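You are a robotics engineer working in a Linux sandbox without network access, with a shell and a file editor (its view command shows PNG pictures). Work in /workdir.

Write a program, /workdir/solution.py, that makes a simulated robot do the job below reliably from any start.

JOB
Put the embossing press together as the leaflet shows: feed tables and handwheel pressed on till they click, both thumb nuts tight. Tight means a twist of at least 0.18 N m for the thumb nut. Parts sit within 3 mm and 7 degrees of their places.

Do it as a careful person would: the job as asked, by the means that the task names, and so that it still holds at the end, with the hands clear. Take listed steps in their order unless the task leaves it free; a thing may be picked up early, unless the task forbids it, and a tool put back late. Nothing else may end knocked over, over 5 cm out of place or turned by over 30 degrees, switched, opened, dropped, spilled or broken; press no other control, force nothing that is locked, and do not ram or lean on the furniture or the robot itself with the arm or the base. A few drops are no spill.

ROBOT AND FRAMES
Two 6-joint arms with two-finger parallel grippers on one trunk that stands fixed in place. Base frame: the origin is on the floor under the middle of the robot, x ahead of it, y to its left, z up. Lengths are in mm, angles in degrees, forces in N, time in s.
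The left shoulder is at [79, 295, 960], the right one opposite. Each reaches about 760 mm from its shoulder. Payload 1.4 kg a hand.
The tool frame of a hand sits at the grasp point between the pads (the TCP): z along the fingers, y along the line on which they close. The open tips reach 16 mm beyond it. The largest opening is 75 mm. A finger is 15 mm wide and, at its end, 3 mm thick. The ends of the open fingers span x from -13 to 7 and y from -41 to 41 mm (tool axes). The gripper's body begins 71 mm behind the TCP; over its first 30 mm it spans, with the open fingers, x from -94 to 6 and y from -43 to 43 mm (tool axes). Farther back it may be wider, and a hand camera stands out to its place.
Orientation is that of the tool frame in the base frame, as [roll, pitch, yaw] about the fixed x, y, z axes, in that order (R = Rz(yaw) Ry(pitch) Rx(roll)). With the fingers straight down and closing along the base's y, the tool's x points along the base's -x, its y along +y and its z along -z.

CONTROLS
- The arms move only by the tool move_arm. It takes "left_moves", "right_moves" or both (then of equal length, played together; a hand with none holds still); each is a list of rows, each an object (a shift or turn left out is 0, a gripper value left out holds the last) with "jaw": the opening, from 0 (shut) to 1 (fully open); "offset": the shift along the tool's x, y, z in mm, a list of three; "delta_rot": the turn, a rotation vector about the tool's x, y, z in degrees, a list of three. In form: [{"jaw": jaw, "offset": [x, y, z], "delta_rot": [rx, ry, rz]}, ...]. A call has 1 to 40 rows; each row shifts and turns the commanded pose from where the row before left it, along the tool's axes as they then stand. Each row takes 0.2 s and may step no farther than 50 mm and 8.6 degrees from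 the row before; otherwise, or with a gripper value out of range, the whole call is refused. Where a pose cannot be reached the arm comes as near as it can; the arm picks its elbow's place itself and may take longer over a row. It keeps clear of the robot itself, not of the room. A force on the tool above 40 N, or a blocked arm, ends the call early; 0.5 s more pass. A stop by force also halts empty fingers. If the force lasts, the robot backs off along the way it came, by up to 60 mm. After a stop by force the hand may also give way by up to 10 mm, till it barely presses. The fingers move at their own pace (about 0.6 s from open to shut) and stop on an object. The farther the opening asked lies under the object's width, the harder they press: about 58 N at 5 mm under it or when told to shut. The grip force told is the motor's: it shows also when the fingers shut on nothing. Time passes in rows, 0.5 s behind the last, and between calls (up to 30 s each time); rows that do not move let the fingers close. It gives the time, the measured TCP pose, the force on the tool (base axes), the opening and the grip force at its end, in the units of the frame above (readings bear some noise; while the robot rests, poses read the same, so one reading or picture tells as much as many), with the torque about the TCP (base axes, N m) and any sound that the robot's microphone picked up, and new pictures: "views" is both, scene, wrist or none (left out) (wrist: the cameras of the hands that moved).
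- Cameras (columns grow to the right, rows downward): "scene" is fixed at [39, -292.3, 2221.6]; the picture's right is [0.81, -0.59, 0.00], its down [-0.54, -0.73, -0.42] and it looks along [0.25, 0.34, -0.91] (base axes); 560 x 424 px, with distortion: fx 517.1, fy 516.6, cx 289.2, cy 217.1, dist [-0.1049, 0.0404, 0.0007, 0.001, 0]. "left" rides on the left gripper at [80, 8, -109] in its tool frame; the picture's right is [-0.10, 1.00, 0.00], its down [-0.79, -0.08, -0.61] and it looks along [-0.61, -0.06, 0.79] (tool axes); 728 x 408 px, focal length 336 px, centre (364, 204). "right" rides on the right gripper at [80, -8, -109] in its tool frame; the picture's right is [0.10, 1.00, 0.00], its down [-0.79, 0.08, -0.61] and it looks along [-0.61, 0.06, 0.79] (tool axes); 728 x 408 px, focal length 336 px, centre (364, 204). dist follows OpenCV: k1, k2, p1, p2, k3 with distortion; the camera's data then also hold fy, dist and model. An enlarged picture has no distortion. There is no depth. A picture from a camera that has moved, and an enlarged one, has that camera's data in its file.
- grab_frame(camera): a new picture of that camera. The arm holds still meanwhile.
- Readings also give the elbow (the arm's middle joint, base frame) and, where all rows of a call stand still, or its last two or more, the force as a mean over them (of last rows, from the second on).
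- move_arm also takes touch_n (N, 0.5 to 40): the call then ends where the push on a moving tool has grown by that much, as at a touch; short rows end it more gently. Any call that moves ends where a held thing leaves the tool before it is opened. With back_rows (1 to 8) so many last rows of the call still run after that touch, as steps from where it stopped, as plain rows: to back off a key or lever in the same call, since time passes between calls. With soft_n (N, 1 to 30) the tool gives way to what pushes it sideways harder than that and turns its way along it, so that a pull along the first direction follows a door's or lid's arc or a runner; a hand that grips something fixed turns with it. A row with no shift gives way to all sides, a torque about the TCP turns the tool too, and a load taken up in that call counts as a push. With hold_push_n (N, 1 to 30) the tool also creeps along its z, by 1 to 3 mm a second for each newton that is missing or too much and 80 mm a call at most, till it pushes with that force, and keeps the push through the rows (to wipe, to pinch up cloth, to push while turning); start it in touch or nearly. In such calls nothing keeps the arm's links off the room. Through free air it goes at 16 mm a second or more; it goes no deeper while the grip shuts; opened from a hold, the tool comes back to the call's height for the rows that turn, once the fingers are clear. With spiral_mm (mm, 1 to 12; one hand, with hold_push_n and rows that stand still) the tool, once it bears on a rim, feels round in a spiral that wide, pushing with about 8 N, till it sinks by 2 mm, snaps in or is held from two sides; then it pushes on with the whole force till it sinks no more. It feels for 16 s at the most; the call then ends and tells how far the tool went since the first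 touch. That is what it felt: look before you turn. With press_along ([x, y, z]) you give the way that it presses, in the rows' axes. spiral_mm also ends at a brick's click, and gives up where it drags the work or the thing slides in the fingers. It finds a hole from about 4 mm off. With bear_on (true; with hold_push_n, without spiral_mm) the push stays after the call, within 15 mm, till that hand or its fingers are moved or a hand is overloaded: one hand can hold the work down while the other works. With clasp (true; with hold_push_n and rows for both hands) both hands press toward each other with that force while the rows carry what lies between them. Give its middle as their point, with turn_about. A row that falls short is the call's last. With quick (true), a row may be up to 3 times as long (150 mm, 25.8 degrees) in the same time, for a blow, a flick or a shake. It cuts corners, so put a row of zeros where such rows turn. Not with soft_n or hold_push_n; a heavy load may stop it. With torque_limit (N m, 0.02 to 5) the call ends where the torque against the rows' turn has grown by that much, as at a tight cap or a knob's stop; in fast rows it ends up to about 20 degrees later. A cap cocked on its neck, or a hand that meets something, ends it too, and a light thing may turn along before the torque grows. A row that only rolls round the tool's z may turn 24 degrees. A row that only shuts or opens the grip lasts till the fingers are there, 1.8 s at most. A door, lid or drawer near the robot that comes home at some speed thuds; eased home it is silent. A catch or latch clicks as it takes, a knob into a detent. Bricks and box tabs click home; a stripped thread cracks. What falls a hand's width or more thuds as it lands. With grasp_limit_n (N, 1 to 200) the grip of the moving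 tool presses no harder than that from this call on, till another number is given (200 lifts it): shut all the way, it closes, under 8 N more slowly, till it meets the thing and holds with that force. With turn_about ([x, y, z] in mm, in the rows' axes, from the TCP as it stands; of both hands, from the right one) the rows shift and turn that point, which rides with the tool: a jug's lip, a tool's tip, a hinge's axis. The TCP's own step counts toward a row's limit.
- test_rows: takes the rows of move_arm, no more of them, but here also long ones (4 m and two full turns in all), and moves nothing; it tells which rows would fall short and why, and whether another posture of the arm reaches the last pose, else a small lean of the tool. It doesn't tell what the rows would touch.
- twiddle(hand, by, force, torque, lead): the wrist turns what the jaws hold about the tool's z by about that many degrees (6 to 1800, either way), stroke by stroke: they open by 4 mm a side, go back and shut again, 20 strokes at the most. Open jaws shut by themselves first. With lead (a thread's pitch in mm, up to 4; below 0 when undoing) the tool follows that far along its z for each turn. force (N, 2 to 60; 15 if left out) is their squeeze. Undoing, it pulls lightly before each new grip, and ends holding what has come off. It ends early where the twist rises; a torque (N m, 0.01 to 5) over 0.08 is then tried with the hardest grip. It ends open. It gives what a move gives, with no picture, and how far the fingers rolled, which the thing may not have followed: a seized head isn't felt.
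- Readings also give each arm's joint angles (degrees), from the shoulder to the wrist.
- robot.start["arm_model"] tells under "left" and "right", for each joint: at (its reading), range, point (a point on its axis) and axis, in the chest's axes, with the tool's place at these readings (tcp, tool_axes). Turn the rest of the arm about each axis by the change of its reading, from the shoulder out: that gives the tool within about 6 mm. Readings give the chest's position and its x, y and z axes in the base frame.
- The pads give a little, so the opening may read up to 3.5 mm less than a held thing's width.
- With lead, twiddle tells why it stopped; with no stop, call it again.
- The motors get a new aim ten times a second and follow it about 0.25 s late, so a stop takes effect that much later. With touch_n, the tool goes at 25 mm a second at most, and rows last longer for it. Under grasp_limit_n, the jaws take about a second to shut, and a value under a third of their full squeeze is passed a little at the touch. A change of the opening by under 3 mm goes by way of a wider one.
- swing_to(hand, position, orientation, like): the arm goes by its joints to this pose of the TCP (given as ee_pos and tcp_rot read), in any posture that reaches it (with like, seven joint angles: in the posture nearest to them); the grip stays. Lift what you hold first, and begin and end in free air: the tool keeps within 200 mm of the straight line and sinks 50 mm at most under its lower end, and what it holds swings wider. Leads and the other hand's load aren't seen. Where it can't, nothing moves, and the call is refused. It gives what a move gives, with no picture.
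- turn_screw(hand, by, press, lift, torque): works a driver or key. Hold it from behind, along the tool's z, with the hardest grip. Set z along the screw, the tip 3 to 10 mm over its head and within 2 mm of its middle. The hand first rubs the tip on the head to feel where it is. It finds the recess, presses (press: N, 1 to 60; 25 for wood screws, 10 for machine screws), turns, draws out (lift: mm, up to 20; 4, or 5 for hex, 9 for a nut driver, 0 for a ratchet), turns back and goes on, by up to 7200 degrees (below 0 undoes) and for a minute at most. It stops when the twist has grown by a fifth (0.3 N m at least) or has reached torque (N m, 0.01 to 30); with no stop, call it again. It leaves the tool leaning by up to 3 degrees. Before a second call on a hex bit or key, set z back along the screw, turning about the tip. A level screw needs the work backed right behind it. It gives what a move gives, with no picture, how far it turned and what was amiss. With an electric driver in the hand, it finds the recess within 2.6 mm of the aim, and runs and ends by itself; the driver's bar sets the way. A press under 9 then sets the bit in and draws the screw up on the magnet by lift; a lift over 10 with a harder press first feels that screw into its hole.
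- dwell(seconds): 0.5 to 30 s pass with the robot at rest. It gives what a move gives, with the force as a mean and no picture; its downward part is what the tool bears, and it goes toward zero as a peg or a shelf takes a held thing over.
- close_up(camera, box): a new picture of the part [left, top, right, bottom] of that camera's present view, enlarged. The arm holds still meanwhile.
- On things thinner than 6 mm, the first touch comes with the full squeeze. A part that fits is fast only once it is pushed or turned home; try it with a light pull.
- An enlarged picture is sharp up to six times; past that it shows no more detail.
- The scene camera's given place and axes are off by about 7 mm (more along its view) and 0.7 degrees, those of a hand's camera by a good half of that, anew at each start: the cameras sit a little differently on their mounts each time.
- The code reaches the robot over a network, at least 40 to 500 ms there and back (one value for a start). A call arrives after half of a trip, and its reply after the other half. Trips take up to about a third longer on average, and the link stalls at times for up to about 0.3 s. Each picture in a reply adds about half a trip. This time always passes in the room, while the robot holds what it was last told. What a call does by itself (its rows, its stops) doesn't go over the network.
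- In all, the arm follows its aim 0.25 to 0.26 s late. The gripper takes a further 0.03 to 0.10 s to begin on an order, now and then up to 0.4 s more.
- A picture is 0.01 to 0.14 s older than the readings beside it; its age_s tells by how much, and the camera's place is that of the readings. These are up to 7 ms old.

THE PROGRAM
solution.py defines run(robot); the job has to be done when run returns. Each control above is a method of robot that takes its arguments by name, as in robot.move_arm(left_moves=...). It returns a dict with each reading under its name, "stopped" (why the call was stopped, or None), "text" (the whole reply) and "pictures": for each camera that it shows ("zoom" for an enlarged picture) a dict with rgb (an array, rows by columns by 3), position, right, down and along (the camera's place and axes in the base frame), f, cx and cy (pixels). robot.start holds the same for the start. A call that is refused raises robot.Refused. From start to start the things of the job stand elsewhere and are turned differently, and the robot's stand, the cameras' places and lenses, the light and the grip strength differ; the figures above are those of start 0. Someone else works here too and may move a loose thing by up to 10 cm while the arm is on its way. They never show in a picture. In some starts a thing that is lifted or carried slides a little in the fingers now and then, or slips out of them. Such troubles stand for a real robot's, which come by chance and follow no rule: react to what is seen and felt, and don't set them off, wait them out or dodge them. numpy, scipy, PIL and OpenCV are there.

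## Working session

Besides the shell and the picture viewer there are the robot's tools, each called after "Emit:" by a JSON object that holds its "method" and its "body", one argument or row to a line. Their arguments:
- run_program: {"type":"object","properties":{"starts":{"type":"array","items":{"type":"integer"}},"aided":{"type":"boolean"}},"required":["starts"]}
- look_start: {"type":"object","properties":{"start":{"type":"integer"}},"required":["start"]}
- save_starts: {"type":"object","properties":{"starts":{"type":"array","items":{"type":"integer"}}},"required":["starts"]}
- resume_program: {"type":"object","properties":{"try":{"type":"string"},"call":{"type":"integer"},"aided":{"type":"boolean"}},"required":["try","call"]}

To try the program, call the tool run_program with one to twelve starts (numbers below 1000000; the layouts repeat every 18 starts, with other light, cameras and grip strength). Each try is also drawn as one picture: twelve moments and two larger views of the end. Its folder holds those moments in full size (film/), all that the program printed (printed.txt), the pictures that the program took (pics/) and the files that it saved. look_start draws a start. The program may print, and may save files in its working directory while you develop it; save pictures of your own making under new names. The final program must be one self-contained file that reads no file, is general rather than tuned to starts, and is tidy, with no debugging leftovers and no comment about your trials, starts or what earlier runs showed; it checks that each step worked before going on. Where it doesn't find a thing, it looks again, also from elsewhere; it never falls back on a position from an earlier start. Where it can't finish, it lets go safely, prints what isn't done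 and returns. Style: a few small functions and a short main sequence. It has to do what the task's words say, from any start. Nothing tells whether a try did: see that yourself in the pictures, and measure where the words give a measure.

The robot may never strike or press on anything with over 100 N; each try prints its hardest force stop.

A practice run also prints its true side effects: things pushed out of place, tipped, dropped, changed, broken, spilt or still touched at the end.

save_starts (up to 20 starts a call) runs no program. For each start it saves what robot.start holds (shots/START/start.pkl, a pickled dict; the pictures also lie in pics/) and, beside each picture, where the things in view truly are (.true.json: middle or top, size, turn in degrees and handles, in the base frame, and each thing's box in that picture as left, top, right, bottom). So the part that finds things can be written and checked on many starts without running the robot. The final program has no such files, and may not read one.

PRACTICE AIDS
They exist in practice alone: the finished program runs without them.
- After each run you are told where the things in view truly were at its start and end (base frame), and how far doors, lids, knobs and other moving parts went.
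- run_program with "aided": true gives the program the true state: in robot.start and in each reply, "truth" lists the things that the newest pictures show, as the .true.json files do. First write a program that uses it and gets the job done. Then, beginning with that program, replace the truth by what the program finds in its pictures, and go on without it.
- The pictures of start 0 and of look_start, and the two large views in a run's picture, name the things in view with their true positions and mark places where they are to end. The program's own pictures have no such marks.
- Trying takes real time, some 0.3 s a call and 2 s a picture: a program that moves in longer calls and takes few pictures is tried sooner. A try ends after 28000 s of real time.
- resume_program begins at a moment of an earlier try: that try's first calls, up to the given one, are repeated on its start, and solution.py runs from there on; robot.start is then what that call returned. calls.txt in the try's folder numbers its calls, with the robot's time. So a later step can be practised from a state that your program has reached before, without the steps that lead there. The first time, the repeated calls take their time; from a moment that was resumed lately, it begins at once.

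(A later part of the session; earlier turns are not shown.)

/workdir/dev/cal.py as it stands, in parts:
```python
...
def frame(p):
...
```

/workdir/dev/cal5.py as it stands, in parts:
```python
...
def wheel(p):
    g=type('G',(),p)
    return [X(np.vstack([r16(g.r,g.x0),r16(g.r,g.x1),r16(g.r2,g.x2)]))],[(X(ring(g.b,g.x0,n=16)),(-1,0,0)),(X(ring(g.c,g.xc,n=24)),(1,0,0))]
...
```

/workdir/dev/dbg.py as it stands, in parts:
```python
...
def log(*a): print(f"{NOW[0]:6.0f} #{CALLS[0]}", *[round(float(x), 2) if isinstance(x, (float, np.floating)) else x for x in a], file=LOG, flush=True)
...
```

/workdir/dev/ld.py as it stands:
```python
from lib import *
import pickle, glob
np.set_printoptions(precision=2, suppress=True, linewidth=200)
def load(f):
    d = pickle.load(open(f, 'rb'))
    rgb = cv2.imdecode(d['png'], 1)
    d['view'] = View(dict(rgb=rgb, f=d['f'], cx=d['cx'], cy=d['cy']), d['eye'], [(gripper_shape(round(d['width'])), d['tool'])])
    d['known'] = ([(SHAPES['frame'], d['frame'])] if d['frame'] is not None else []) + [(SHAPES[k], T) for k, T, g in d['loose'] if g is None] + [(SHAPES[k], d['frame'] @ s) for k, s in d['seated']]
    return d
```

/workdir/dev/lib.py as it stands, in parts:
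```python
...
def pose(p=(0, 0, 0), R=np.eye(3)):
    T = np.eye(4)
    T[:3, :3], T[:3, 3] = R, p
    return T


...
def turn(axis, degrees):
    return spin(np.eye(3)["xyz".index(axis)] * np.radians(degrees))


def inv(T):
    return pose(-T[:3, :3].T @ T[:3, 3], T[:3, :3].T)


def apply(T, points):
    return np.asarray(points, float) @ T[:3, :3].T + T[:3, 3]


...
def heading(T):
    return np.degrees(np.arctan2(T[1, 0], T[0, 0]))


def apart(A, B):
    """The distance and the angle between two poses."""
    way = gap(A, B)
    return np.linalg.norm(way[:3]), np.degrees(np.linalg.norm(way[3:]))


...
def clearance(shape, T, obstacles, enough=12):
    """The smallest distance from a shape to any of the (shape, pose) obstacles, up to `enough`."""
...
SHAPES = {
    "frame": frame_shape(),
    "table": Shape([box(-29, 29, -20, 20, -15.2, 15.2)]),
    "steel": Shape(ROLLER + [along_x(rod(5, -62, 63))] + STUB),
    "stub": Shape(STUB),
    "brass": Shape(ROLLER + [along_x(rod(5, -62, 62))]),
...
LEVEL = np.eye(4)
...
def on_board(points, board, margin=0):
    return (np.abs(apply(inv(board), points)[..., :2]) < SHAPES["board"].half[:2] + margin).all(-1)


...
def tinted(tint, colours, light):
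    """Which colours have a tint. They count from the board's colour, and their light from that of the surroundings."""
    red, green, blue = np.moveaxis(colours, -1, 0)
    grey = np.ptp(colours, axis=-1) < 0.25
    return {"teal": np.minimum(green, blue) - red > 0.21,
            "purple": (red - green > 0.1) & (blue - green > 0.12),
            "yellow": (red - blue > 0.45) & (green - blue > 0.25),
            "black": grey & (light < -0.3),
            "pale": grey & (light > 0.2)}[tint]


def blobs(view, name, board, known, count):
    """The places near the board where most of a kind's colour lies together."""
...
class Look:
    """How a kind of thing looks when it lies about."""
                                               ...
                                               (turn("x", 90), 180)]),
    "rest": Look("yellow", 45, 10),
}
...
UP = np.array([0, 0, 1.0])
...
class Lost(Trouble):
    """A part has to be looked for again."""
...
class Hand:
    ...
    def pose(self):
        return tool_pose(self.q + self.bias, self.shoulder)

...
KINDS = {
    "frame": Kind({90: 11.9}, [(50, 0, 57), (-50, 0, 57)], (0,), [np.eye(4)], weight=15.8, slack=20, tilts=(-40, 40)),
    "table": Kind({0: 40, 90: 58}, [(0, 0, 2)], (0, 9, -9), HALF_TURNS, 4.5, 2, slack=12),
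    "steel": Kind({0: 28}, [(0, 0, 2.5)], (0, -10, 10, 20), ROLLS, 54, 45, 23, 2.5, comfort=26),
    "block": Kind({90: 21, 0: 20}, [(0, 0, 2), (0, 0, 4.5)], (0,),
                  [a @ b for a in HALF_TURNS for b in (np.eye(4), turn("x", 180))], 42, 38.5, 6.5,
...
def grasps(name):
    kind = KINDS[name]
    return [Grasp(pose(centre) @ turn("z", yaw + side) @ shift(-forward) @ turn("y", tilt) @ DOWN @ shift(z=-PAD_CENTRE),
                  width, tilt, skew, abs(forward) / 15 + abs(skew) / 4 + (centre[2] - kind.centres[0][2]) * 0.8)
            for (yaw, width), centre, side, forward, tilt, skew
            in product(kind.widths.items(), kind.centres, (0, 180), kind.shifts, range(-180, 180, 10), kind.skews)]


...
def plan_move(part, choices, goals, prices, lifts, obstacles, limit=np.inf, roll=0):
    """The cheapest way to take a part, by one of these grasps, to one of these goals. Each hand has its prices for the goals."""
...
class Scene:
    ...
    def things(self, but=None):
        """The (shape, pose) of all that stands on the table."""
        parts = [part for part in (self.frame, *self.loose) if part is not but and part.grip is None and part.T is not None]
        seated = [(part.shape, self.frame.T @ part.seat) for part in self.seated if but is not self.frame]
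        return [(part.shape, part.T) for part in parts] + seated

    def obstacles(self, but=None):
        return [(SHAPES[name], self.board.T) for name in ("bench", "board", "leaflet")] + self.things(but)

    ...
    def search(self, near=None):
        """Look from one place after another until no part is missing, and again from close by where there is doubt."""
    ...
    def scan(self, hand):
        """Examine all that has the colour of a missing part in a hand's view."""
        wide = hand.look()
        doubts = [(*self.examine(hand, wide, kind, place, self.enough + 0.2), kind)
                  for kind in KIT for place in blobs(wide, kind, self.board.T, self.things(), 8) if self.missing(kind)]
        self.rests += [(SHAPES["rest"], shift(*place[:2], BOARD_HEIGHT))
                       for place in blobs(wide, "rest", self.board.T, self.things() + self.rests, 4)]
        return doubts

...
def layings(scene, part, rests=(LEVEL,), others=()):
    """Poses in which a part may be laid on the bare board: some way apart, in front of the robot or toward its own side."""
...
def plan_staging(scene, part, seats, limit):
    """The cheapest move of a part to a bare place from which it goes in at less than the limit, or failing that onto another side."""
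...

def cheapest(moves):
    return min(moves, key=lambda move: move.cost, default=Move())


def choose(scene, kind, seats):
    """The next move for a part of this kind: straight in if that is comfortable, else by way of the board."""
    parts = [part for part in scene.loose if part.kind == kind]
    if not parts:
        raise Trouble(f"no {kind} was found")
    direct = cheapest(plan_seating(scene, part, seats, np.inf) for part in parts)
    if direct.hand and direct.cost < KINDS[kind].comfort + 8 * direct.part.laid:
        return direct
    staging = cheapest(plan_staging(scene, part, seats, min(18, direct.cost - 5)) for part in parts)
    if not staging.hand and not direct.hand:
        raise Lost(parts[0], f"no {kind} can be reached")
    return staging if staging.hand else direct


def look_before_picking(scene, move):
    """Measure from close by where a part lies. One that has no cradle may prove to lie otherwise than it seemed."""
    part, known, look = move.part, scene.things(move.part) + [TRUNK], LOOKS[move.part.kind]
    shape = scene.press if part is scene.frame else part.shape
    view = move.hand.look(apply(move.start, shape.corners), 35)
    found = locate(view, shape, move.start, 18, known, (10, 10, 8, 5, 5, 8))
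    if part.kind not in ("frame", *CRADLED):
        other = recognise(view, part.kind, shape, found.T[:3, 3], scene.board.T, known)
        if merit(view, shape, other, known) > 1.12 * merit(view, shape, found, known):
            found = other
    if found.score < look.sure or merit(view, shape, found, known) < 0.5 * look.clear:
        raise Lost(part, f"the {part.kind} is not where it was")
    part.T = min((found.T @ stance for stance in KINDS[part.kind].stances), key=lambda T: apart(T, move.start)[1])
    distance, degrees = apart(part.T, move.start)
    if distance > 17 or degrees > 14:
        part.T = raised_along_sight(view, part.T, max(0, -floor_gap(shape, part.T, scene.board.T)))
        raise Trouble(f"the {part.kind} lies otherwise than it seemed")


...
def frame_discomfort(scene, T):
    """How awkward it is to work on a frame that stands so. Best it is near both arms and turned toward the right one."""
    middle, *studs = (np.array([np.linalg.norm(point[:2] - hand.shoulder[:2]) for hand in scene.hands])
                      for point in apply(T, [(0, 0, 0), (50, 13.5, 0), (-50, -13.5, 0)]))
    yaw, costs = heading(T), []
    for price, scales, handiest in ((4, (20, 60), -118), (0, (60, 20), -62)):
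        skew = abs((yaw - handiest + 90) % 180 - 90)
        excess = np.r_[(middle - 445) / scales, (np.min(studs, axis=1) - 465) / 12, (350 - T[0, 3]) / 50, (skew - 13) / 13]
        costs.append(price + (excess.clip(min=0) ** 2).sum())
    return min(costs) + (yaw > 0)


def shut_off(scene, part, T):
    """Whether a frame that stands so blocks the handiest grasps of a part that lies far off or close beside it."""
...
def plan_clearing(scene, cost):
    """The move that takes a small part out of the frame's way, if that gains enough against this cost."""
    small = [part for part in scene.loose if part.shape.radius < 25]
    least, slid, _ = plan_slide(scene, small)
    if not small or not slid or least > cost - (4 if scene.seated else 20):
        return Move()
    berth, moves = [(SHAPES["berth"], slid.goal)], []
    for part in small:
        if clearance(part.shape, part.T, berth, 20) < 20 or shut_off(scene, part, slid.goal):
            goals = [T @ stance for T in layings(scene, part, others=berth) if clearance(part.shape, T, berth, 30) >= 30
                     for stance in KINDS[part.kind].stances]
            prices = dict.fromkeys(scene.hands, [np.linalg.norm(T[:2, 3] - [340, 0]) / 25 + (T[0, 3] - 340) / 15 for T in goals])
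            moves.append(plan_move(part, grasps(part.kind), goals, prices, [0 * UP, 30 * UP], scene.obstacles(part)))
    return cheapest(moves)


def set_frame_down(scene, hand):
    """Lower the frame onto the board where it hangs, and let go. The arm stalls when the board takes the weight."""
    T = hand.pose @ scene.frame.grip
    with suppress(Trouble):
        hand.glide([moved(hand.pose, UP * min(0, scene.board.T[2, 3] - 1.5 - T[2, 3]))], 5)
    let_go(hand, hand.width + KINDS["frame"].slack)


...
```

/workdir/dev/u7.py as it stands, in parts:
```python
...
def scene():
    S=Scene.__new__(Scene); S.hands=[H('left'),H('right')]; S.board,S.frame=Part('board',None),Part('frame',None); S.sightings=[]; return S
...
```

```bash
cd /workdir; cat dev/e4.py; echo ------; cat dev/e6.py; echo ------; cat dev/ed.py; echo -----; cat dev/x.sh dev/build.sh dev/sum.sh; echo ----; cat dev/sc.py; echo ----; cat dev/v8.py; echo ---; cat dev/v9.py
```

```text
@wrap(Hand, "glide")
def _(old, self, goals, step=3, swing=3, push=(0, 0, 0), **k):
    r = old(self, goals, step, swing, push, **k)
    if self.held is SC[0].frame:
        log("      carry miss", six(gap(goals[-1], self.pose)), "lag", six(gap(self.aim, self.read)), "w", self.width)
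    return r
def verbose(f):
    def g(job):
        VERBOSE[0] = True
        try: f(job)
        finally: VERBOSE[0] = False
    return g
STEPS[5].insert, STEPS[5].finish = verbose(start_nut), verbose(drive_nut)
@wrap(G, "run")
def _(old, robot):
    import builtins
    G["print"] = lambda *a, **k: None if a[0].startswith("Trouble:") else builtins.print(*a, **k)
    try: old(robot)
    except Exception: log(traceback.format_exc()); print("crash")
------
@wrap(G, "retighten")
def _(old, job):
    log("RETIGHTEN"); VERBOSE[0] = True
    try: return old(job)
    finally: VERBOSE[0] = False; log("RETIGHTENED")
@wrap(G, "press_table")
def _(old, job): log("press table", job.hand.side, job.grasp.tilt, job.grasp.width); old(job)
if START % 2: SETTLING[:2] = SETTLING[1::-1]
@wrap(Fitting, "slope")
def _(old, self, T):
    r = old(self, T)
    if self.part.kind == "block": log("  slope", r, "steel", TRUTH.get("steel", [{}])[0].get("centre"), "frame", TRUTH.get("frame", [{}])[0].get("centre"))
    return r
@wrap(Scene, "survey")
def _(old, self):
    try: return old(self)
    finally: log("survey discord", self.discord)
@wrap(G, "let_go")
def _(old, hand, opening, borne=True):
    if not borne: log("  tips", apply(inv(SC[0].frame.T) @ hand.pose, FINGERTIPS)[:, 2].min())
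    old(hand, opening, borne)
------
import glob
def sub(a,b,n=1):
    hits=[f for f in sorted(glob.glob('/workdir/src/*.py')) if a in open(f).read()]
    assert len(hits)==1 and open(hits[0]).read().count(a)==n,(a[:80],hits)
    s=open(hits[0]).read(); open(hits[0],'w').write(s.replace(a,b))
def cut(a,z,b):
    """replace from a up to (not including) z"""
    hits=[f for f in sorted(glob.glob('/workdir/src/*.py')) if a in open(f).read()]
    assert len(hits)==1,(a,hits); s=open(hits[0]).read(); assert s.count(a)==1,a
    i=s.index(a); j=s.index(z,i+1) if z else len(s); open(hits[0],'w').write(s[:i]+b+s[j:])
-----
#!/bin/bash
# solution.py = whole program + logging + experiment files
cd /workdir; cat src/[0-9]*.py > dev/lib.py; cat dev/lib.py dev/dbg.py "$@" > solution.py; python3 -m py_compile solution.py
#!/bin/bash
# dev/lib.py = library only; solution.py = library + given experiment (or the real main)
cd /workdir; cat src/[0-8]*.py > dev/lib.py; cat dev/lib.py ${1:-src/90_main.py} > solution.py
#!/bin/bash
# one line per start: events
for d in $(ls -d /workdir/runs/$1_start* | sort -V); do
python3 - $d <<'P'
import sys,re
out=[];t=0
for l in open(sys.argv[1]+'/log.txt'):
    m=re.match(r'\s*(\d+) #(\d+) (.*)',l)
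    if not m:
        if 'Error' in l: out.append('CRASH '+l.strip()[:100])
        continue
    t,c,x=m.groups()
    if x.startswith('SEATED'): out.append(x[7:9].upper())
    elif x.startswith('PICK'):
        if 'STAGE' in x: out.append('>'+x[5:7])
    elif x.startswith('TROUBLE'): out.append(f'[#{c} '+re.sub(r'the |stopped in row \d+ \(\w+ hand\): |; .*','',x[8:].split(' | ')[0])[:48]+']')
    elif x.startswith('CLOSER'): out.append('?'+x[7:9])
    elif 'heard' in x and re.search('thud|crack|pop',x): out.append('!'+re.search('thud|crack|pop',x).group(0)+'#'+c)
print(sys.argv[1].split('start')[1],f'{t}s',' '.join(out))
P
done
----
from ld import *
import re,lib
def scene_at(d,call):
    d='/workdir/runs/'+d; L=open(d+'/log.txt').read().splitlines()
    S=Scene.__new__(Scene); S.hands=[]
    for side in ('left','right'):
        h=Hand.__new__(Hand); h.side=side; h.sign=1 if side=='left' else -1; h.shoulder=np.array([60,300*h.sign,960.]); h.held=None
        h.bias=np.array(re.search(r'\[(.*?)\]',[l for l in L if ' learn '+side in l][-1])[1].split(),float); S.hands.append(h)
    f=[m[0] for l in L if (m:=re.search(r'o\d+_\w+',l)) and re.search(r'#(\d+)',l) and int(re.search(r'#(\d+)',l)[1])<=call][-1]
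    D=load(d+'/'+f+'.pkl'); S.board,S.frame=Part('board',D['board']),Part('frame',D['frame'])
    S.loose=[Part(k,T) for k,T,g in D['loose']]; S.seated=[Part(k,None,seat=s) for k,s in D['seated']]
    S.press=joined([(S.frame.shape,np.eye(4))]+[(p.shape,p.seat) for p in S.seated])
    l=[l for l in L if ' rests ' in l][0]; S.rests=[(SHAPES['rest'],shift(*eval(re.sub(r'\s+','',m)),766)) for m in re.findall(r'array\((\[.*?\])\)',l)]
    return S
def ypr(T): return np.r_[T[:3,3],heading(T),np.degrees(np.arccos(np.clip(T[2,2],-1,1)))]
def show(m): return f"{m.part.kind} {m.hand.side} cost {m.cost:.1f} w{m.grasp.width} tilt{m.grasp.tilt} skew{m.grasp.skew} from {ypr(m.start)} to {ypr(m.goal)} {'SEAT' if m.seat is not None else 'STAGE'}" if m.hand else 'none'
----
# block sightings: scores of the level and the cocked hypothesis against the truth
from sc import *
rows=[]
for d in sorted(glob.glob('/workdir/runs/02[345]_start*')):
    L=open(d+'/log.txt').read().splitlines()
    for l in L:
        if 'sight block' not in l: continue
        D=load(d+'/'+re.search(r'o\d+_s_block',l)[0]+'.pkl'); V=D['view']; F=D['frame']; T=D['items'][0]
        loc=inv(F)@T; side=np.sign(loc[0,3])
        tf=D['truth']['frame'][0]['centre']; c=np.array(tf)+F[:3,0]*50*side
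        t=min(D['truth']['block'],key=lambda t:np.linalg.norm(np.array(t['centre'])-c))
        press=joined([(SHAPES['frame'],np.eye(4))]+[(SHAPES[k],s) for k,s in D['seated']])
        rows.append((d[-3:],l.split()[1],V,F,side,t,press,np.degrees(abs(T[:3,0]@F[:3,2]))))
pickle.dump([(a,b,V.rgb,V.f,V.centre,V.eye,V.screens[0][1],F,side,t,[ (k,s) for k,s in ()],sl) for a,b,V,F,side,t,p,sl in rows],open('/tmp/bl.pkl','wb'))
for a,b,V,F,side,t,press,sl in rows:
    cocked=t['centre'][2]>=813.5 or t['tilt'] not in (0,180)
    if (sl>5)!=cocked or a in('273',): print(a,b,side,t['centre'][2],t['tilt'],round(sl,1),'f',round(V.f),'dist',round(np.linalg.norm(V.eye[:3,3]-apply(F,(50*side,0,45)))),'eye',apply(inv(F),V.eye[:3,3]).round())
print(len(rows),sum(r[7]>5 for r in rows),{(r[4],r[5]['tilt'],r[5]['centre'][2]) for r in rows})
---
from sc import *
import time
S=scene_at('025_start286',362); b=[p for p in S.loose if p.kind=='bridge'][0]; seats=STEPS[4].seats; h=S.hands[1]; start=b.T
print([ (p.kind,p.T[:2,3].round()) for p in S.loose],[T[:2,3] for _,T in S.rests])
print(show(plan_staging(S,b,seats,18)))
g=[g for g in grasps('bridge') if g.tilt in(-50,-40) and g.skew==-20]
for b.T in layings(S,b):
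    on=plan_seating(S,b,seats,18).cost; out=[]
    for x in g:
        for st in HALF_TURNS:
            P=b.T@st@x.T; c=strain(h,P[None],[0*UP,30*UP])[0]
            if c<np.inf: out.append((x.tilt,round(float(c),1),round(float(clearance(gripper_shape(x.width,x.width+7,whole=True),P,S.obstacles(b),7)),1)))
    print(ypr(b.T),round(on,1),sorted(set(out)))
b.T=start
for x in g:
    P=np.array([start@st@x.take for st in HALF_TURNS]); c=strain(h,P,[0*UP,18*UP,42*UP]); print(x.tilt,c,roomiest(h,P,c,np.inf,[0*UP,18*UP,42*UP],(x.width,x.opening),S.obstacles(b)))
```

```bash
cd /workdir; cp -r src dev/src_025; cat dev/dry.py | head -120; cat dev/smoke.py; ls runs | tail -14
```

```text
"""offline: whole control flow on an ideal robot with stubbed vision and random troubles"""
import sys,traceback,numpy as np,lib
from lib import *
from t2 import layout
from t1 import load
s,chance=int(sys.argv[1]),float(sys.argv[2]); rng=np.random.default_rng(int(sys.argv[3]) if sys.argv[3:] else 0)
r,_=load(s); H,B,F,P=layout(s,np.random.default_rng(s)); SC=[]; want=[0]; ALL=list(P)
class Robot:
    class Refused(Exception): pass
    start=r.start; T={h.side:h.read for h in H}; w={'left':75,'right':75}; n=0; tq=0; slow=0
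    def reply(s,text='',stopped=None):
        s.n+=1; d=dict(text=text,stopped=stopped)
        for k,T in s.T.items(): d.update({k+'_ee_pos':T[:3,3],k+'_tcp_rot':Rotation.from_matrix(T[:3,:3]).as_euler('xyz',True),k+'_torque':[0,0,s.tq],k+'_grip_width':s.w[k],k+'_grasp_force':20*(s.w[k]==want[0])})
        return d
    def move_arm(s,**k):
        side='left' if 'left_moves' in k else 'right'; rows=k[side+'_moves']; assert 1<=len(rows)<=40; text=''; st=[f.name for f in traceback.extract_stack()]
        for row in rows:
            assert np.linalg.norm(row['offset'])<=50 and np.linalg.norm(row['delta_rot'])<=8.6
            s.T[side]=s.T[side]@pose(row['offset'],spin(np.radians(row['delta_rot']))[:3,:3])
            if 'jaw' in row: s.w[side]=row['jaw']*75 or want[0]
        h=[h for h in SC[0].hands if h.side==side][0]
        if 'press' in st: text='heard: a snap'
        if h.held and h.held.kind!='frame' and rng.random()<chance: s.w[side]=0; print('  (slip)',st[-4:-1])
        s.slow=s.slow+1 if 'tighten' in st else 0; s.tq=0.05*s.slow
        return s.reply(text,'force' if rng.random()<chance/2 else None)
    def swing_to(s,hand,position,orientation): s.T[hand]=pose(position,Rotation.from_euler('xyz',orientation,True).as_matrix()); return s.reply()
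    def dwell(s,seconds): return s.reply()
class V:
    pass
Hand.look=lambda self,*a:V(); Hand.give=lambda *a:np.zeros(6); lib.FRICTION=FRICTION*0
lib.locate=lambda v,shape,T,*a:Fit(T,.8*(rng.random()>chance),None,999); lib.merit=lambda *a:1; lib.recognise=lambda *a:Fit(np.eye(4))
lib.fit=lambda v,shape,T,*a,**k:Fit(moved(T,-UP*.5*(shape is SHAPES['nut'] and not k.get('expected') is not None and SC[0].job is not None and SC[0].job.level>.4)),.8,None,999)
def survey(self): self.board.T,self.frame.T,self.loose=B,F,list(P); self.rests=[(SHAPES['rest'],B@shift(75,-195))]; return True
def search(self,near=None):
    for p in ALL:
        if p not in self.loose+self.seated: p.T=HOME[p]; self.loose.append(p)
HOME={p:p.T for p in P}; Scene.survey,Scene.search=survey,search; Scene.find_press=lambda *a:True
oi=Scene.__init__; Scene.__init__=lambda self,r:(SC.append(self),oi(self,r))[1]
op=lib.pick
def pick(scene,m): want[0]=m.grasp.width; print(m.part.kind[:3]+'>'*(m.seat is None),end=' ',flush=True); return op(scene,m)
lib.pick=pick
oh=Fitting.holds; Fitting.holds=lambda self:(oh(self),self.part.kind=='nut' and rng.random()<.7)[1]
def watch(f):
    def g(*a):
        try: return f(*a)
        except Trouble: raise
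        except Exception: traceback.print_exc(); raise
    return g
for n in ('install','recover','position_frame','free_hand'): setattr(lib,n,watch(getattr(lib,n)))
R=Robot(); lib.run(R); print(R.n,[h.parked for h in SC[0].hands])
"""offline smoke test: a fake robot that replays the start pictures"""
import pickle,runpy,os,sys
os.makedirs('/tmp/smoke_start0',exist_ok=True); os.chdir('/tmp/smoke_start0')
class Done(BaseException): pass
class R:
    class Refused(Exception): pass
    start=pickle.load(open('/workdir/shots/0/start.pkl','rb')); n=0
    def __getattr__(s,name):
        def f(**k):
            s.n+=1
            if s.n>14: raise Done
            r=dict(s.start); r['stopped']=None; r['pictures']=dict(r['pictures'],zoom=r['pictures'][k.get('camera','left')]); return r
        return f
try: runpy.run_path('/workdir/solution.py')['run'](R())
except Done: print('smoke ok')
024_start268
024_start269
025_start270
025_start273
025_start274
025_start275
025_start277
025_start278
025_start280
025_start281
025_start284
025_start285
025_start286
025_start287
```

```bash
cd /workdir/dev; cat ../src/[0-9]*.py > lib.py; cat > w1.py <<'E'
from sc import *
for d in sorted(glob.glob('/workdir/runs/02[345]_start*')):
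    L=open(d+'/log.txt').read().splitlines(); out=[]
    for l in L:
        if 'SEATED block' in l: out.append('|')
        if 'sight block' not in l: continue
        D=load(d+'/'+re.search(r'o\d+_s_block',l)[0]+'.pkl'); V=D['view']; F=D['frame']; T=D['items'][0]
        loc=inv(F)@T; side=np.sign(loc[0,3])
        tf=D['truth']['frame'][0]['centre']; c=np.array(tf)+F[:3,0]*50*side
        t=min(D['truth']['block'],key=lambda t:np.linalg.norm(np.array(t['centre'])-c))
        out.append(f"{'+' if side>0 else '-'}{t['centre'][2]:.0f}/{t['tilt']}:{np.degrees(abs(T[:3,0]@F[:3,2])):.1f},z{loc[2,3]-44.7:+.1f},x{abs(loc[0,3])-50:+.1f}")
    print(d[-12:],' '.join(out))
E
python3 w1.py; sed -n 1,200p dbg.py
```

```text
023_start226 +812/0:0.2,z+0.2,x+0.4 +812/0:0.7,z-0.1,x+0.6 | -814/8:7.8,z+0.3,x+0.0 -812/0:0.4,z-0.7,x+0.5 -812/0:0.6,z-0.7,x+0.5 |
023_start227 +812/0:0.0,z+1.3,x-0.2 +812/0:0.1,z+1.3,x-0.3 | -814/8:7.4,z-0.4,x+0.1 -812/0:0.2,z-0.7,x+0.6 -812/0:0.2,z-0.3,x+0.6 |
023_start228 -814/7:7.6,z-0.2,x-0.0 -812/0:0.3,z-0.1,x+0.4 -812/0:0.4,z-0.1,x+0.4 | +812/0:0.2,z+2.1,x-0.2 +812/0:0.1,z+1.9,x-0.2 |
023_start229 +812/2:0.0,z+0.5,x+0.5 +812/2:0.3,z+0.2,x+0.3 | -814/8:7.5,z+0.6,x+0.0 -812/0:0.1,z-0.7,x+0.7 -812/0:0.0,z-0.7,x+0.7 |
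023_start230 +812/1:0.4,z-0.3,x+0.6 +812/1:0.4,z+1.6,x+0.6 | -814/8:8.0,z+0.9,x-0.0 -815/8:7.7,z+1.0,x+0.1 -815/8:7.9,z+0.9,x+0.0 -812/0:0.3,z-0.3,x+0.5 |
023_start231 -812/0:0.1,z+0.2,x+0.1 -812/0:0.2,z+0.2,x+0.1 | +814/8:8.2,z+2.3,x-0.0 +812/0:0.5,z-0.1,x+0.5 +812/0:0.3,z-0.7,x+0.7 |
023_start232 +812/0:0.3,z-0.4,x-0.3 +812/0:0.2,z-0.1,x-0.3 | -814/8:7.7,z+2.1,x+0.1 -814/8:8.0,z+2.0,x+0.0 -815/4:7.4,z+2.7,x+0.2 -815/6:7.7,z+2.7,x+0.2 -815/6:8.5,z+2.3,x-0.1
023_start233 -812/0:0.0,z-1.2,x+0.7 -812/0:7.6,z+2.0,x-0.1 -812/0:0.1,z+1.2,x+1.4 | +812/0:0.3,z-0.6,x+0.9 +812/0:0.2,z-0.7,x+0.9 |
023_start234 +812/0:0.2,z-0.5,x+0.6 +812/0:0.0,z-0.4,x+0.6 | -814/8:7.8,z+2.0,x-0.1 -815/7:7.4,z+2.1,x+0.0 -812/0:0.1,z-0.0,x+0.4 -812/0:0.1,z+0.0,x+0.4 |
023_start236 +814/8:8.3,z+0.7,x-0.1 +814/8:8.3,z+1.0,x-0.2 +814/8:7.9,z+0.8,x-0.1 +812/0:0.2,z+0.6,x+0.5 | -812/0:0.2,z-0.3,x-0.0 -812/0:0.1,z-0.1,x-0.0 |
023_start237 +812/0:0.2,z-1.1,x+0.6 +812/0:0.1,z-1.1,x+0.6 | -814/8:8.2,z+1.3,x-0.1 -814/8:8.1,z+1.3,x-0.1 -815/5:0.6,z+1.7,x+0.6 -815/5:0.4,z+2.2,x+0.6 |
023_start241 +814/8:8.0,z+0.4,x+0.1 +812/0:7.6,z+2.0,x+0.1 +812/0:0.3,z+1.8,x+0.8 +812/0:0.2,z+0.2,x+0.8 | -812/0:0.3,z-0.6,x+0.6 -812/0:0.3,z-0.4,x+0.7 |
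024_start252 +812/0:0.1,z-0.3,x-0.3 +812/0:0.1,z-0.1,x-0.1 | -814/7:7.3,z+2.4,x+0.0 -812/0:0.2,z+0.3,x+0.5 -812/0:0.2,z+0.3,x+0.6 |
024_start254 +812/2:0.0,z-0.6,x+0.4 +812/2:0.2,z-0.4,x+0.4 | -814/8:7.9,z+2.4,x-0.1 -812/1:0.0,z+0.0,x+0.7 -812/1:0.1,z+0.1,x+0.7 |
024_start256 +812/0:0.2,z+1.2,x+0.6 +812/0:0.2,z-0.2,x+0.5 | -815/6:7.3,z+2.3,x+0.1 -812/0:0.0,z-0.1,x+0.7 -812/0:0.0,z-0.0,x+0.7 |
024_start258 -812/0:0.3,z-0.5,x+0.9 -812/0:0.3,z-0.5,x+0.9 | +812/0:0.2,z-0.6,x+0.0 +812/0:0.4,z+0.7,x+0.0 |
024_start261 +812/0:0.3,z+0.8,x-0.1 +812/0:0.3,z+0.0,x-0.1 | -814/8:8.0,z+2.1,x-0.0 -814/8:8.3,z+2.0,x-0.1 -815/7:7.5,z+2.2,x+0.1 -812/1:0.1,z-0.2,x+0.7 -812/1:0.1,z-0.3,x+0.7 |
024_start263 +812/0:0.4,z+0.8,x+0.2 +812/0:0.3,z+0.4,x+0.2 | -812/0:0.0,z-0.8,x+0.8 -812/0:0.2,z-0.7,x+0.8 |
024_start264 -814/8:7.4,z-0.5,x-0.0 -812/0:0.0,z-0.6,x+0.5 -812/0:0.1,z-0.8,x+0.5 | +812/0:0.3,z+0.8,x+0.1 +812/0:0.4,z+0.6,x+0.1 |
024_start265 +812/1:0.4,z+2.6,x+0.6 +812/1:0.3,z+2.8,x+0.6 | -815/8:7.8,z+0.8,x+0.1 -815/8:7.4,z+0.6,x+0.1 -812/3:7.6,z+2.1,x-0.1 -812/3:0.0,z+0.1,x-0.7 -812/3:7.8,z+2.1,x-0.0 -812/3:0.2,z+1.2,x+1.3 |
024_start266 +812/0:0.2,z-0.5,x+0.4 +812/0:0.2,z-0.6,x+0.4 | -812/0:7.0,z-0.6,x+0.0 -812/0:7.1,z-0.4,x+0.1 -812/0:0.0,z-0.8,x+0.5 -812/0:0.2,z-1.0,x+0.6 |
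024_start267 +812/1:0.1,z-0.1,x+0.6 +812/1:0.0,z-0.1,x+0.6 | -815/7:7.6,z+1.7,x+0.0 -814/8:8.1,z+1.2,x-0.0 -812/1:0.1,z-0.1,x+0.7 -812/1:0.1,z-0.2,x+0.7 |
024_start268 +812/0:0.4,z+0.7,x+0.8 +812/0:0.3,z+0.3,x+0.8 | -814/8:8.0,z+2.0,x-0.1 -812/0:0.0,z-0.5,x+0.6 -812/0:0.3,z-0.1,x-0.7 |
024_start269 -814/8:7.8,z+2.6,x-0.0 -814/8:7.9,z+2.3,x-0.0 -812/0:0.4,z-1.1,x+0.7 -812/0:0.4,z-1.1,x+0.7 | +812/0:0.1,z+1.3,x+0.2 +812/0:0.2,z-0.6,x+0.3 |
025_start270 +812/0:0.1,z+1.5,x+0.2 +812/0:0.2,z+1.5,x+0.2 | -812/0:0.3,z+0.2,x+0.4 -812/0:0.1,z-0.1,x+0.4 |
025_start273 +812/0:0.1,z-0.1,x-0.1 +812/0:0.1,z-0.2,x-0.2 | -814/8:0.5,z+2.0,x+0.6 -814/8:7.7,z+0.8,x+0.1 -814/8:7.6,z+0.7,x+0.8
025_start274 +812/0:0.2,z-0.4,x-0.1 +812/0:0.1,z-0.1,x-0.1 | -815/6:7.4,z+1.2,x+0.1 -812/0:0.1,z-0.5,x+0.6 -812/0:0.1,z-0.4,x+0.6 |
025_start275 +815/8:8.0,z+1.6,x-0.2 +815/8:8.3,z+1.5,x-0.2 +815/5:7.5,z+3.2,x-0.0 +815/7:7.1,z+0.5,x+0.1 +815/5:7.7,z+2.9,x-0.1 +815/7:8.0,z+1.2,x-0.0 +815/6:7.8,z+3.0,x-0.2 +812/2:0.2,z-0.2,x+0.5 | -812/1:1.1,z+2.0,x+0.6 -812/1:1.5,z+0.3,x+0.6 |
025_start277 +815/8:7.8,z+0.2,x+0.1 +815/8:8.2,z+0.6,x+0.0 +815/8:8.2,z+0.3,x+0.1 +815/8:7.5,z+0.2,x+0.1 +812/0:0.4,z-0.5,x+0.8 +812/0:0.4,z-0.4,x+0.8 | -812/0:0.1,z+2.5,x+0.5 -812/0:0.3,z+1.0,x+0.6 |
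025_start278 -812/0:0.0,z-0.2,x+0.5 -812/0:0.0,z-0.8,x+0.5 |
025_start280 +815/8:8.0,z+0.3,x-0.0 +812/1:8.0,z+0.6,x-0.2 +812/1:0.3,z+1.5,x+0.5 +812/1:0.3,z-0.2,x+0.4 | -812/0:0.3,z-0.6,x+0.5 -812/0:0.3,z-0.7,x+0.5 |
025_start281 +812/0:0.1,z+2.3,x-0.2 +812/0:0.0,z+2.3,x-0.2 | -815/8:7.7,z+2.1,x-0.1 -812/3:0.5,z+2.4,x+0.5 -812/3:0.3,z-0.1,x+0.5 |
025_start284 +812/0:0.3,z+0.1,x+0.6 +812/0:0.2,z+0.1,x+0.6 | -814/8:7.6,z+0.7,x+0.0 -812/0:0.3,z-0.2,x+0.7 -812/0:0.2,z+1.9,x+0.7 |
025_start285 -812/0:0.0,z-0.2,x-0.4 -812/0:0.1,z+0.6,x-0.4 | +812/0:0.5,z-0.3,x+0.6 +812/0:0.4,z-0.4,x+0.6 |
025_start286 -812/0:0.7,z-0.9,x+0.4 -812/0:0.6,z-0.9,x+0.4 | +812/0:0.8,z-0.3,x+0.6 +812/0:0.6,z-0.3,x+0.6 |
025_start287 -814/8:7.9,z+2.7,x-0.1 -812/0:0.1,z-0.4,x+0.6 -812/0:0.1,z-0.3,x+0.7 | +812/0:0.4,z+1.5,x+0.1 +812/0:0.1,z-1.1,x-0.5 |


import pickle, time, os, traceback
np.set_printoptions(precision=1, suppress=True, linewidth=190)
LOG = open("log.txt", "w")
START = int(os.getcwd().split("start")[-1]) if "start" in os.getcwd() else 0
NOW, TRUTH, COUNT, CALLS, SC = [0.0], {}, [0], [0], []
NAMES = {'press frame': 'frame', 'steel roller': 'steel', 'brass roller': 'brass', 'bearing block': 'block', 'bridge bar': 'bridge', 'feed table': 'table', 'thumb nut': 'nut', 'handwheel': 'wheel', 'grey kit board': 'board'}
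def log(*a): print(f"{NOW[0]:6.0f} #{CALLS[0]}", *[round(float(x), 2) if isinstance(x, (float, np.floating)) else x for x in a], file=LOG, flush=True)
def six(g): return np.r_[g[:3], np.degrees(g[3:])]
def ypr(T): return np.r_[T[:3, 3], np.degrees(np.arctan2(T[1, 0], T[0, 0])), np.degrees(np.arccos(np.clip(T[2, 2], -1, 1)))]
def true(kind, T):
    c = apply(T, SHAPES[kind].corners); c = (c.min(0) + c.max(0)) / 2
    L = TRUTH.get(kind)
    if not L: return ""
    t = min(L, key=lambda t: np.linalg.norm(c - t["centre"]))
    return f"true{t['centre']} y{t['yaw']} t{t['tilt']} err{c - t['centre']}"
def rel(kind, T, F):
    """measured minus true, of a part relative to the frame, in the frame's axes"""
    if not TRUTH.get(kind) or not TRUTH.get("frame"): return ""
    mid = lambda k, T: (apply(T, SHAPES[k].corners).min(0) + apply(T, SHAPES[k].corners).max(0)) / 2
    c, f = mid(kind, T), mid("frame", F); tf = TRUTH["frame"][0]
    t = min(TRUTH[kind], key=lambda t: np.linalg.norm(c - f - np.array(t["centre"]) + tf["centre"]))
    yaw = np.degrees(np.arctan2(F[1, 0], F[0, 0])); yaw += (tf["yaw"] - yaw + 90) % 180 - 90
    return f"relerr{(c - f) @ F[:3, :3] - (np.array(t['centre']) - tf['centre']) @ turn('z', yaw)[:3, :3]}"
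def draw(view, items, tag, **extra):
    im = view.rgb[:, :, ::-1].copy()
    for i, (shape, T) in enumerate(items):
        for u in view.edges(shape, T, [x for j, x in enumerate(items) if j != i])[1]:
            cv2.circle(im, (int(round(u[0] * 8)), int(round(u[1] * 8))), 4, [(0, 0, 255), (0, 255, 0), (0, 255, 255)][i % 3], -1, cv2.LINE_AA, 3)
    COUNT[0] += 1
    name = f"o{COUNT[0]:03d}_{tag}"
    cv2.imwrite(name + ".jpg", im[::-1, ::-1], [1, 90])
    sc = SC[0]
    pickle.dump(dict(png=cv2.imencode(".png", view.rgb)[1], f=view.f, cx=view.centre[0] + .5, cy=view.centre[1] + .5, eye=view.eye, tool=view.screens[0][1], width=view.width,
                     items=[T for _, T in items], board=sc.board.T, frame=sc.frame.T, loose=[(p.kind, p.T, p.grip) for p in sc.loose], seated=[(p.kind, p.seat) for p in sc.seated],
                     truth=dict(TRUTH), **extra), open(name + ".pkl", "wb"))
    return name
class Proxy:
    def __init__(self, robot): self.r, self.start, self.Refused = robot, robot.start, robot.Refused; self.take(robot.start)
    def take(self, reply):
        NOW[0] = reply.get("t", NOW[0]); new = {}
        for t in reply.get("truth") or []:
            if t["name"] in NAMES: new.setdefault(NAMES[t["name"]], []).append(t)
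        TRUTH.update(new)
        for line in reply["text"].splitlines():
            if line.startswith("heard") or "out of reach" in line: log("   !!", line[:150])
        if reply.get("stopped"): log("   !! stopped", reply["stopped"])
        return reply
    def __getattr__(self, name):
        def call(**k):
            CALLS[0] += 1
            try: return self.take(getattr(self.r, name)(**k))
            except self.Refused as e: log("   !! refused", name, e); raise
        return call
def wrap(owner, name):
    def deco(f):
        old = owner[name] if isinstance(owner, dict) else getattr(owner, name)
        new = lambda *a, **k: f(old, *a, **k)
        owner.__setitem__(name, new) if isinstance(owner, dict) else setattr(owner, name, new)
    return deco
G = globals(); LAST = [None]
def kind_of(shape): return next((k for k, s in SHAPES.items() if s is shape), "frame")
@wrap(Scene, "__init__")
def _(old, self, robot): SC.append(self); old(self, Proxy(robot))
@wrap(Hand, "look")
def _(old, self, points=None, *a):
    v = LAST[0] = old(self, points, *a); v.width = self.width
    if points is None: log("look", self.side, draw(v, SC[0].things(), "wide"), self.q)
    return v
@wrap(G, "spot_board")
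def _(old, view):
    f = old(view); log("board", f.score, f.count, ypr(f.T), true("board", f.T)); return f
@wrap(G, "recognise")
def _(old, view, name, shape, place, board, known):
    t = time.process_time(); f = old(view, name, shape, place, board, known)
    log("recognise", name, place, "->", f.score, f.count, ypr(f.T), true(name, f.T), draw(view, [(shape, f.T)], "r_" + name, place=place, score=f.score), f"{time.process_time() - t:.1f}s"); return f
@wrap(G, "belief")
def _(old, *a):
    r = old(*a)
    if r > 0.25: log("   plausible", r)
    return r
@wrap(Scene, "look_closer")
def _(old, self, kind, place): log("CLOSER", kind, place); old(self, kind, place)
@wrap(G, "locate")
def _(old, view, shape, T, reach, screens=(), *a):
    t = time.process_time(); f = old(view, shape, T, reach, screens, *a); k = kind_of(shape)
    log("locate", k, reach, f.score, f.count, "moved", six(gap(f.T, T)), true(k, f.T), draw(view, [(shape, f.T), *(screens if k == "frame" else [])], "l_" + k, start=T, reach=reach), f"{time.process_time() - t:.1f}s"); return f
@wrap(G, "lettering")
def _(old, *a):
    r = old(*a); log("   lettering", r); return r
@wrap(Scene, "learn")
def _(old, self, hand, *a):
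    old(self, hand, *a); log("   learn", hand.side, hand.bias, "board", ypr(self.board.T), "frame", self.frame.T is not None and ypr(self.frame.T))
@wrap(Scene, "search")
def _(old, self, *a):
    old(self, *a)
    for p in self.loose: log("   have", p.kind, ypr(p.T))
    log("   frame", ypr(self.frame.T), "rests", [T[:2, 3] for _, T in self.rests], "missing", [k for k in KIT if self.missing(k)])
def show(m): return f"{m.part.kind} {m.hand.side} cost {m.cost:.1f} w{m.grasp.width} tilt{m.grasp.tilt} skew{m.grasp.skew} from {ypr(m.start)} to {ypr(m.goal)} {'SEAT' if m.seat is not None else 'STAGE'}"
@wrap(G, "pick")
def _(old, scene, move):
    log("PICK", show(move)); r = old(scene, move); h = move.hand
    log("   held width", h.width, "grip", six(gap(h.held.grip, inv(move.grasp.T))), "q", h.q); return r
@wrap(G, "plan_slide")
def _(old, scene, ignored=()):
    t = time.process_time(); r = old(scene, ignored); log("plan_slide", len(ignored), ypr(scene.frame.T), r[0], r[1] and show(r[1]), f"{time.process_time() - t:.1f}s"); return r
@wrap(G, "persist")
def _(old, scene, action, tries):
    return old(scene, lambda: watched(action), tries)
def watched(action):
    try: return action()
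    except Exception as trouble:
        log("TROUBLE", trouble, "|", " < ".join(f.name for f in traceback.extract_tb(trouble.__traceback__)[::-1] if f.name not in ("<lambda>", "_")))
        if not isinstance(trouble, Trouble): log("Error", traceback.format_exc())
        raise
@wrap(G, "recover")
def _(old, scene): watched(lambda: old(scene))
@wrap(G, "withdraw")
def _(old, scene): old(scene); log("END", [h.parked for h in scene.hands])
@wrap(Fitting, "gauge")
def _(old, self, *a):
    g = self.part.grip
    try: old(self, *a)
    finally:
        T = self.hand.pose @ self.part.grip; F = self.scene.frame.T
        log("  gauge", self.part.kind, "grip moved", six(gap(self.part.grip, g)), "in seat axes", six(gap(inv(F) @ T, self.seat)), rel(self.part.kind, T, F), "w", self.hand.width)
@wrap(Fitting, "height")
def _(old, self, *a):
    r = old(self, *a); log("    height", r); return r
FITS = [None]
@wrap(G, "best")
def _(old, fits): FITS[0] = old(fits); return FITS[0]
@wrap(Fitting, "sight")
def _(old, self, *a):
    r = old(self, *a); F = self.scene.frame.T; f = FITS[0]
    log("  sight", self.part.kind, f.score, f.count, "in seat axes", six(gap(inv(F) @ f.T, self.seat)), rel(self.part.kind, f.T, F), draw(LAST[0], [(self.part.shape, f.T)], "s_" + self.part.kind)); return r
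@wrap(Scene, "seat")
def _(old, self, part, seat): old(self, part, seat); log("SEATED", part.kind)
@wrap(Hand, "land")
def _(old, self, T, *a, **k):
    try: old(self, T, *a, **k)
    finally: log("    land", self.side, six(gap(T, self.pose)))
@wrap(Hand, "follow")
def _(old, self, aims=(), opening=None, rest=0, **k):
    r = old(self, aims, opening, rest, **k)
    if VERBOSE[0]: log("      f", len(aims), opening, "tq", np.round(self.torque, 2).tolist(), "z", self.pose[2, 3], "roll", self.q[5], "lag", six(gap(self.aim, self.read)), "w", self.width)
    return r
VERBOSE = [False]
```

```bash
cd /workdir; cat > /tmp/ed1.py <<'E'
import sys; sys.path.insert(0,'/workdir/dev'); from ed import *
# --- rests
sub('''            "black": grey''','''            "tan": (red - blue > 0.22) & (green - blue > 0.12),
            "black": grey''')
sub('"rest": Look("yellow", 45, 10)','"rest": Look("tan", 45, 10)')
sub('''                       for place in blobs(wide, "rest", self.board.T, self.things() + self.rests, 4)]''',
    '''                       for place in blobs(wide, "rest", self.board.T, self.things() + self.rests, 6) if on_board(place, self.board.T)]''')
# --- shifting
sub('''def cheapest(moves):''','''def plan_laying(scene, part, poses):
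    """The cheapest move of a part to one of these poses, best near the robot and between its arms."""
    goals = [T @ stance for T in poses if apart(T, part.T)[0] > 25 for stance in KINDS[part.kind].stances]
    prices = [np.linalg.norm(T[:2, 3] - [340, 0]) / 25 + (T[0, 3] - 340) / 15 for T in goals]
    return plan_move(part, grasps(part.kind), goals, dict.fromkeys(scene.hands, prices), [0 * UP, 30 * UP], scene.obstacles(part))


def cheapest(moves):''')
cut('''    staging = cheapest(plan_staging(scene, part, seats, min(18''','''def look_before_picking''','''    staging = cheapest(plan_staging(scene, part, seats, min(18, direct.cost - 5)) for part in parts)
    if staging.hand or direct.hand:
        return staging if staging.hand else direct
    for part in parts:
        as_it_lies = turn("z", -heading(scene.frame.T)) @ pose(R=part.T[:3, :3])
        for rest in (LEVEL, as_it_lies):
            nearer = plan_laying(scene, part, layings(scene, part, [rest]))
            if nearer.hand:
                return nearer
    raise Lost(parts[0], f"no {kind} can be reached")


''')
cut('''    berth, moves = [(SHAPES["berth"], slid.goal)], []''','''def set_frame_down''','''    berth = [(SHAPES["berth"], slid.goal)]
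    return cheapest(plan_laying(scene, part, [T for T in layings(scene, part, others=berth) if clearance(part.shape, T, berth, 30) >= 30])
                    for part in small if clearance(part.shape, part.T, berth, 20) < 20 or shut_off(scene, part, slid.goal))


''')
# --- room for the hand behind the handwheel
sub('''    yaw, costs = heading(T), []
''','''    yaw, wheel, costs = heading(T), apply(T, (101, 0, 0)), []
''')
sub('''        excess = np.r_[(middle - 445) / scales, (np.min(studs, axis=1) - 465) / 12, (350 - T[0, 3]) / 50, (skew - 13) / 13]
''','''        excess = np.r_[(middle - 445) / scales, (np.min(studs, axis=1) - 465) / 12, (skew - 13) / 13,
                       (350 - T[0, 3]) / 50, (295 - wheel[0]) / 8]
''')
E
python3 /tmp/ed1.py; cat src/[0-9]*.py > dev/lib.py; cd dev; cat v4.py; cat v6.py; cat v7.py
```

```text
from ld import *
import re,sys
for d in sorted(glob.glob('/workdir/runs/02[345]_start*')):
    L=open(d+'/log.txt').read().splitlines()
    k=[i for i,l in enumerate(L) if ' rests ' in l][0]; s=max(i for i in range(k) if ' learn ' in L[i])
    views=[l.split()[4] for l in L[s:k] if ' look ' in l]
    D=load(d+'/'+views[-1]+'.pkl'); br=[T for kk,T,g in D['loose'] if kk=='bridge']
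    rest=apply(D['board'],(75,-195,0))
    tb=[t for t in D['truth'].get('bridge',[])]
    if tb and np.linalg.norm(np.array(tb[0]['centre'][:2])-rest[:2])<40: continue
    out=[]
    for v in views:
        D=load(d+'/'+v+'.pkl'); V=D['view']; p=rest+[0,0,14]
        if not V.shows(p+box(-10,10,-15,15,0,0)).all(): continue
        u=V.pixels(p+box(-8,8,-12,12,0,0)).astype(np.float32)[None]
        c=np.median(cv2.remap(V.image,u,None,cv2.INTER_LINEAR)[0],axis=0)-board_colour(V,D['board'])
        out.append(f"({c[0]-c[2]:.2f} {c[1]-c[2]:.2f} {c.mean():.1f})")
    print(d[-3:],'found' if any(np.linalg.norm(np.array(eval(x))-rest[:2])<40 for x in [re.sub(r'\s+','',m) for m in re.findall(r'array\((\[.*?\])\)',L[k])]) else 'MISSED',*out)
from sc import *
import time
S=scene_at('025_start278',346)
S.loose=[p for p in S.loose if p.kind!='block']
seats=free_seats(S,STEPS[2])
for c in (564,618,846):
    L=[l for l in open('/workdir/runs/025_start278/log.txt') if f'#{c} ' in l and 'have block' in l]; print(L[0].strip())
    S2=scene_at('025_start278',c+4); 
    f=sorted(glob.glob('/workdir/runs/025_start278/o*_r_block.pkl'))
    n=[re.search(r'o\d+_r_block',l)[0] for l in open('/workdir/runs/025_start278/log.txt') if 'recognise block' in l and int(re.search(r'#(\d+)',l)[1])<=c][-1]
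    D=load('/workdir/runs/025_start278/'+n+'.pkl'); T=D['items'][0]; T=raised_along_sight(D['view'],T,-floor_gap(SHAPES['block'],T,S.board.T))
    b=Part('block',T); S.loose.append(b); print(ypr(T),T[2,:3])
    t=time.time(); print('direct',show(plan_seating(S,b,seats,np.inf))); print('stage',show(plan_staging(S,b,seats,18)),time.time()-t)
    K=KINDS['block']; starts=b.T@np.array(K.stances)
    for h in S.hands:
        out=[]
        for g in grasps('block'):
            for s in starts:
                P=s@g.take; c1=strain(h,P[None],[0*UP,18*UP,42*UP])[0]
                if c1<25: out.append((round(c1,1),g.width,g.tilt,round(crowding(h,[P,moved(P,18*UP)],(g.width,g.opening),S.obstacles(b)),1)))
        print(h.side,sorted(set(out),key=lambda o:-abs(abs(o[2])-90))[:14])
    S.loose.remove(b)
from sc import *
import time
S=scene_at('025_start286',362); b=[p for p in S.loose if p.kind=='bridge'][0]; print(ypr(b.T),ypr(S.frame.T))
K=KINDS['bridge']; h=S.hands[1]
for dx in (0,10):
  T0=moved(b.T,[dx,0,0]); out=[]
  for g in grasps('bridge'):
    for s in T0@np.array(K.stances):
        P=s@g.take; lean=np.degrees(np.arccos(-P[2,2]))
        m=[round(float(h.margin(moved(P,UP*l),STRETCHED)),1) for l in (0,18,42)]
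        if min(m)>-8 and lean<75: out.append((g.tilt,g.skew,m,np.round(h.solve(P)).tolist(),round(float(clearance(gripper_shape(g.width,g.opening,whole=True),P,S.obstacles(b),7)),1)))
  print(dx); [print(o) for o in out[::2]]
S=scene_at('025_start275',648); w=[p for p in S.loose if p.kind=='wheel'][0]; S.loose=[w]; w.T=moved(w.T,[0,-60,0]); seat=STEPS[6].seats[0]
for yaw in (105,120,135,140,-105,-110,-45):
    row=[]
    for x,y in product((325,340,355,370),(-60,60)):
        S.frame.T=shift(x,y,767)@turn('z',yaw); row.append(f"{plan_seating(S,w,[seat],np.inf).cost:5.1f}")
    print(yaw,*row)
```

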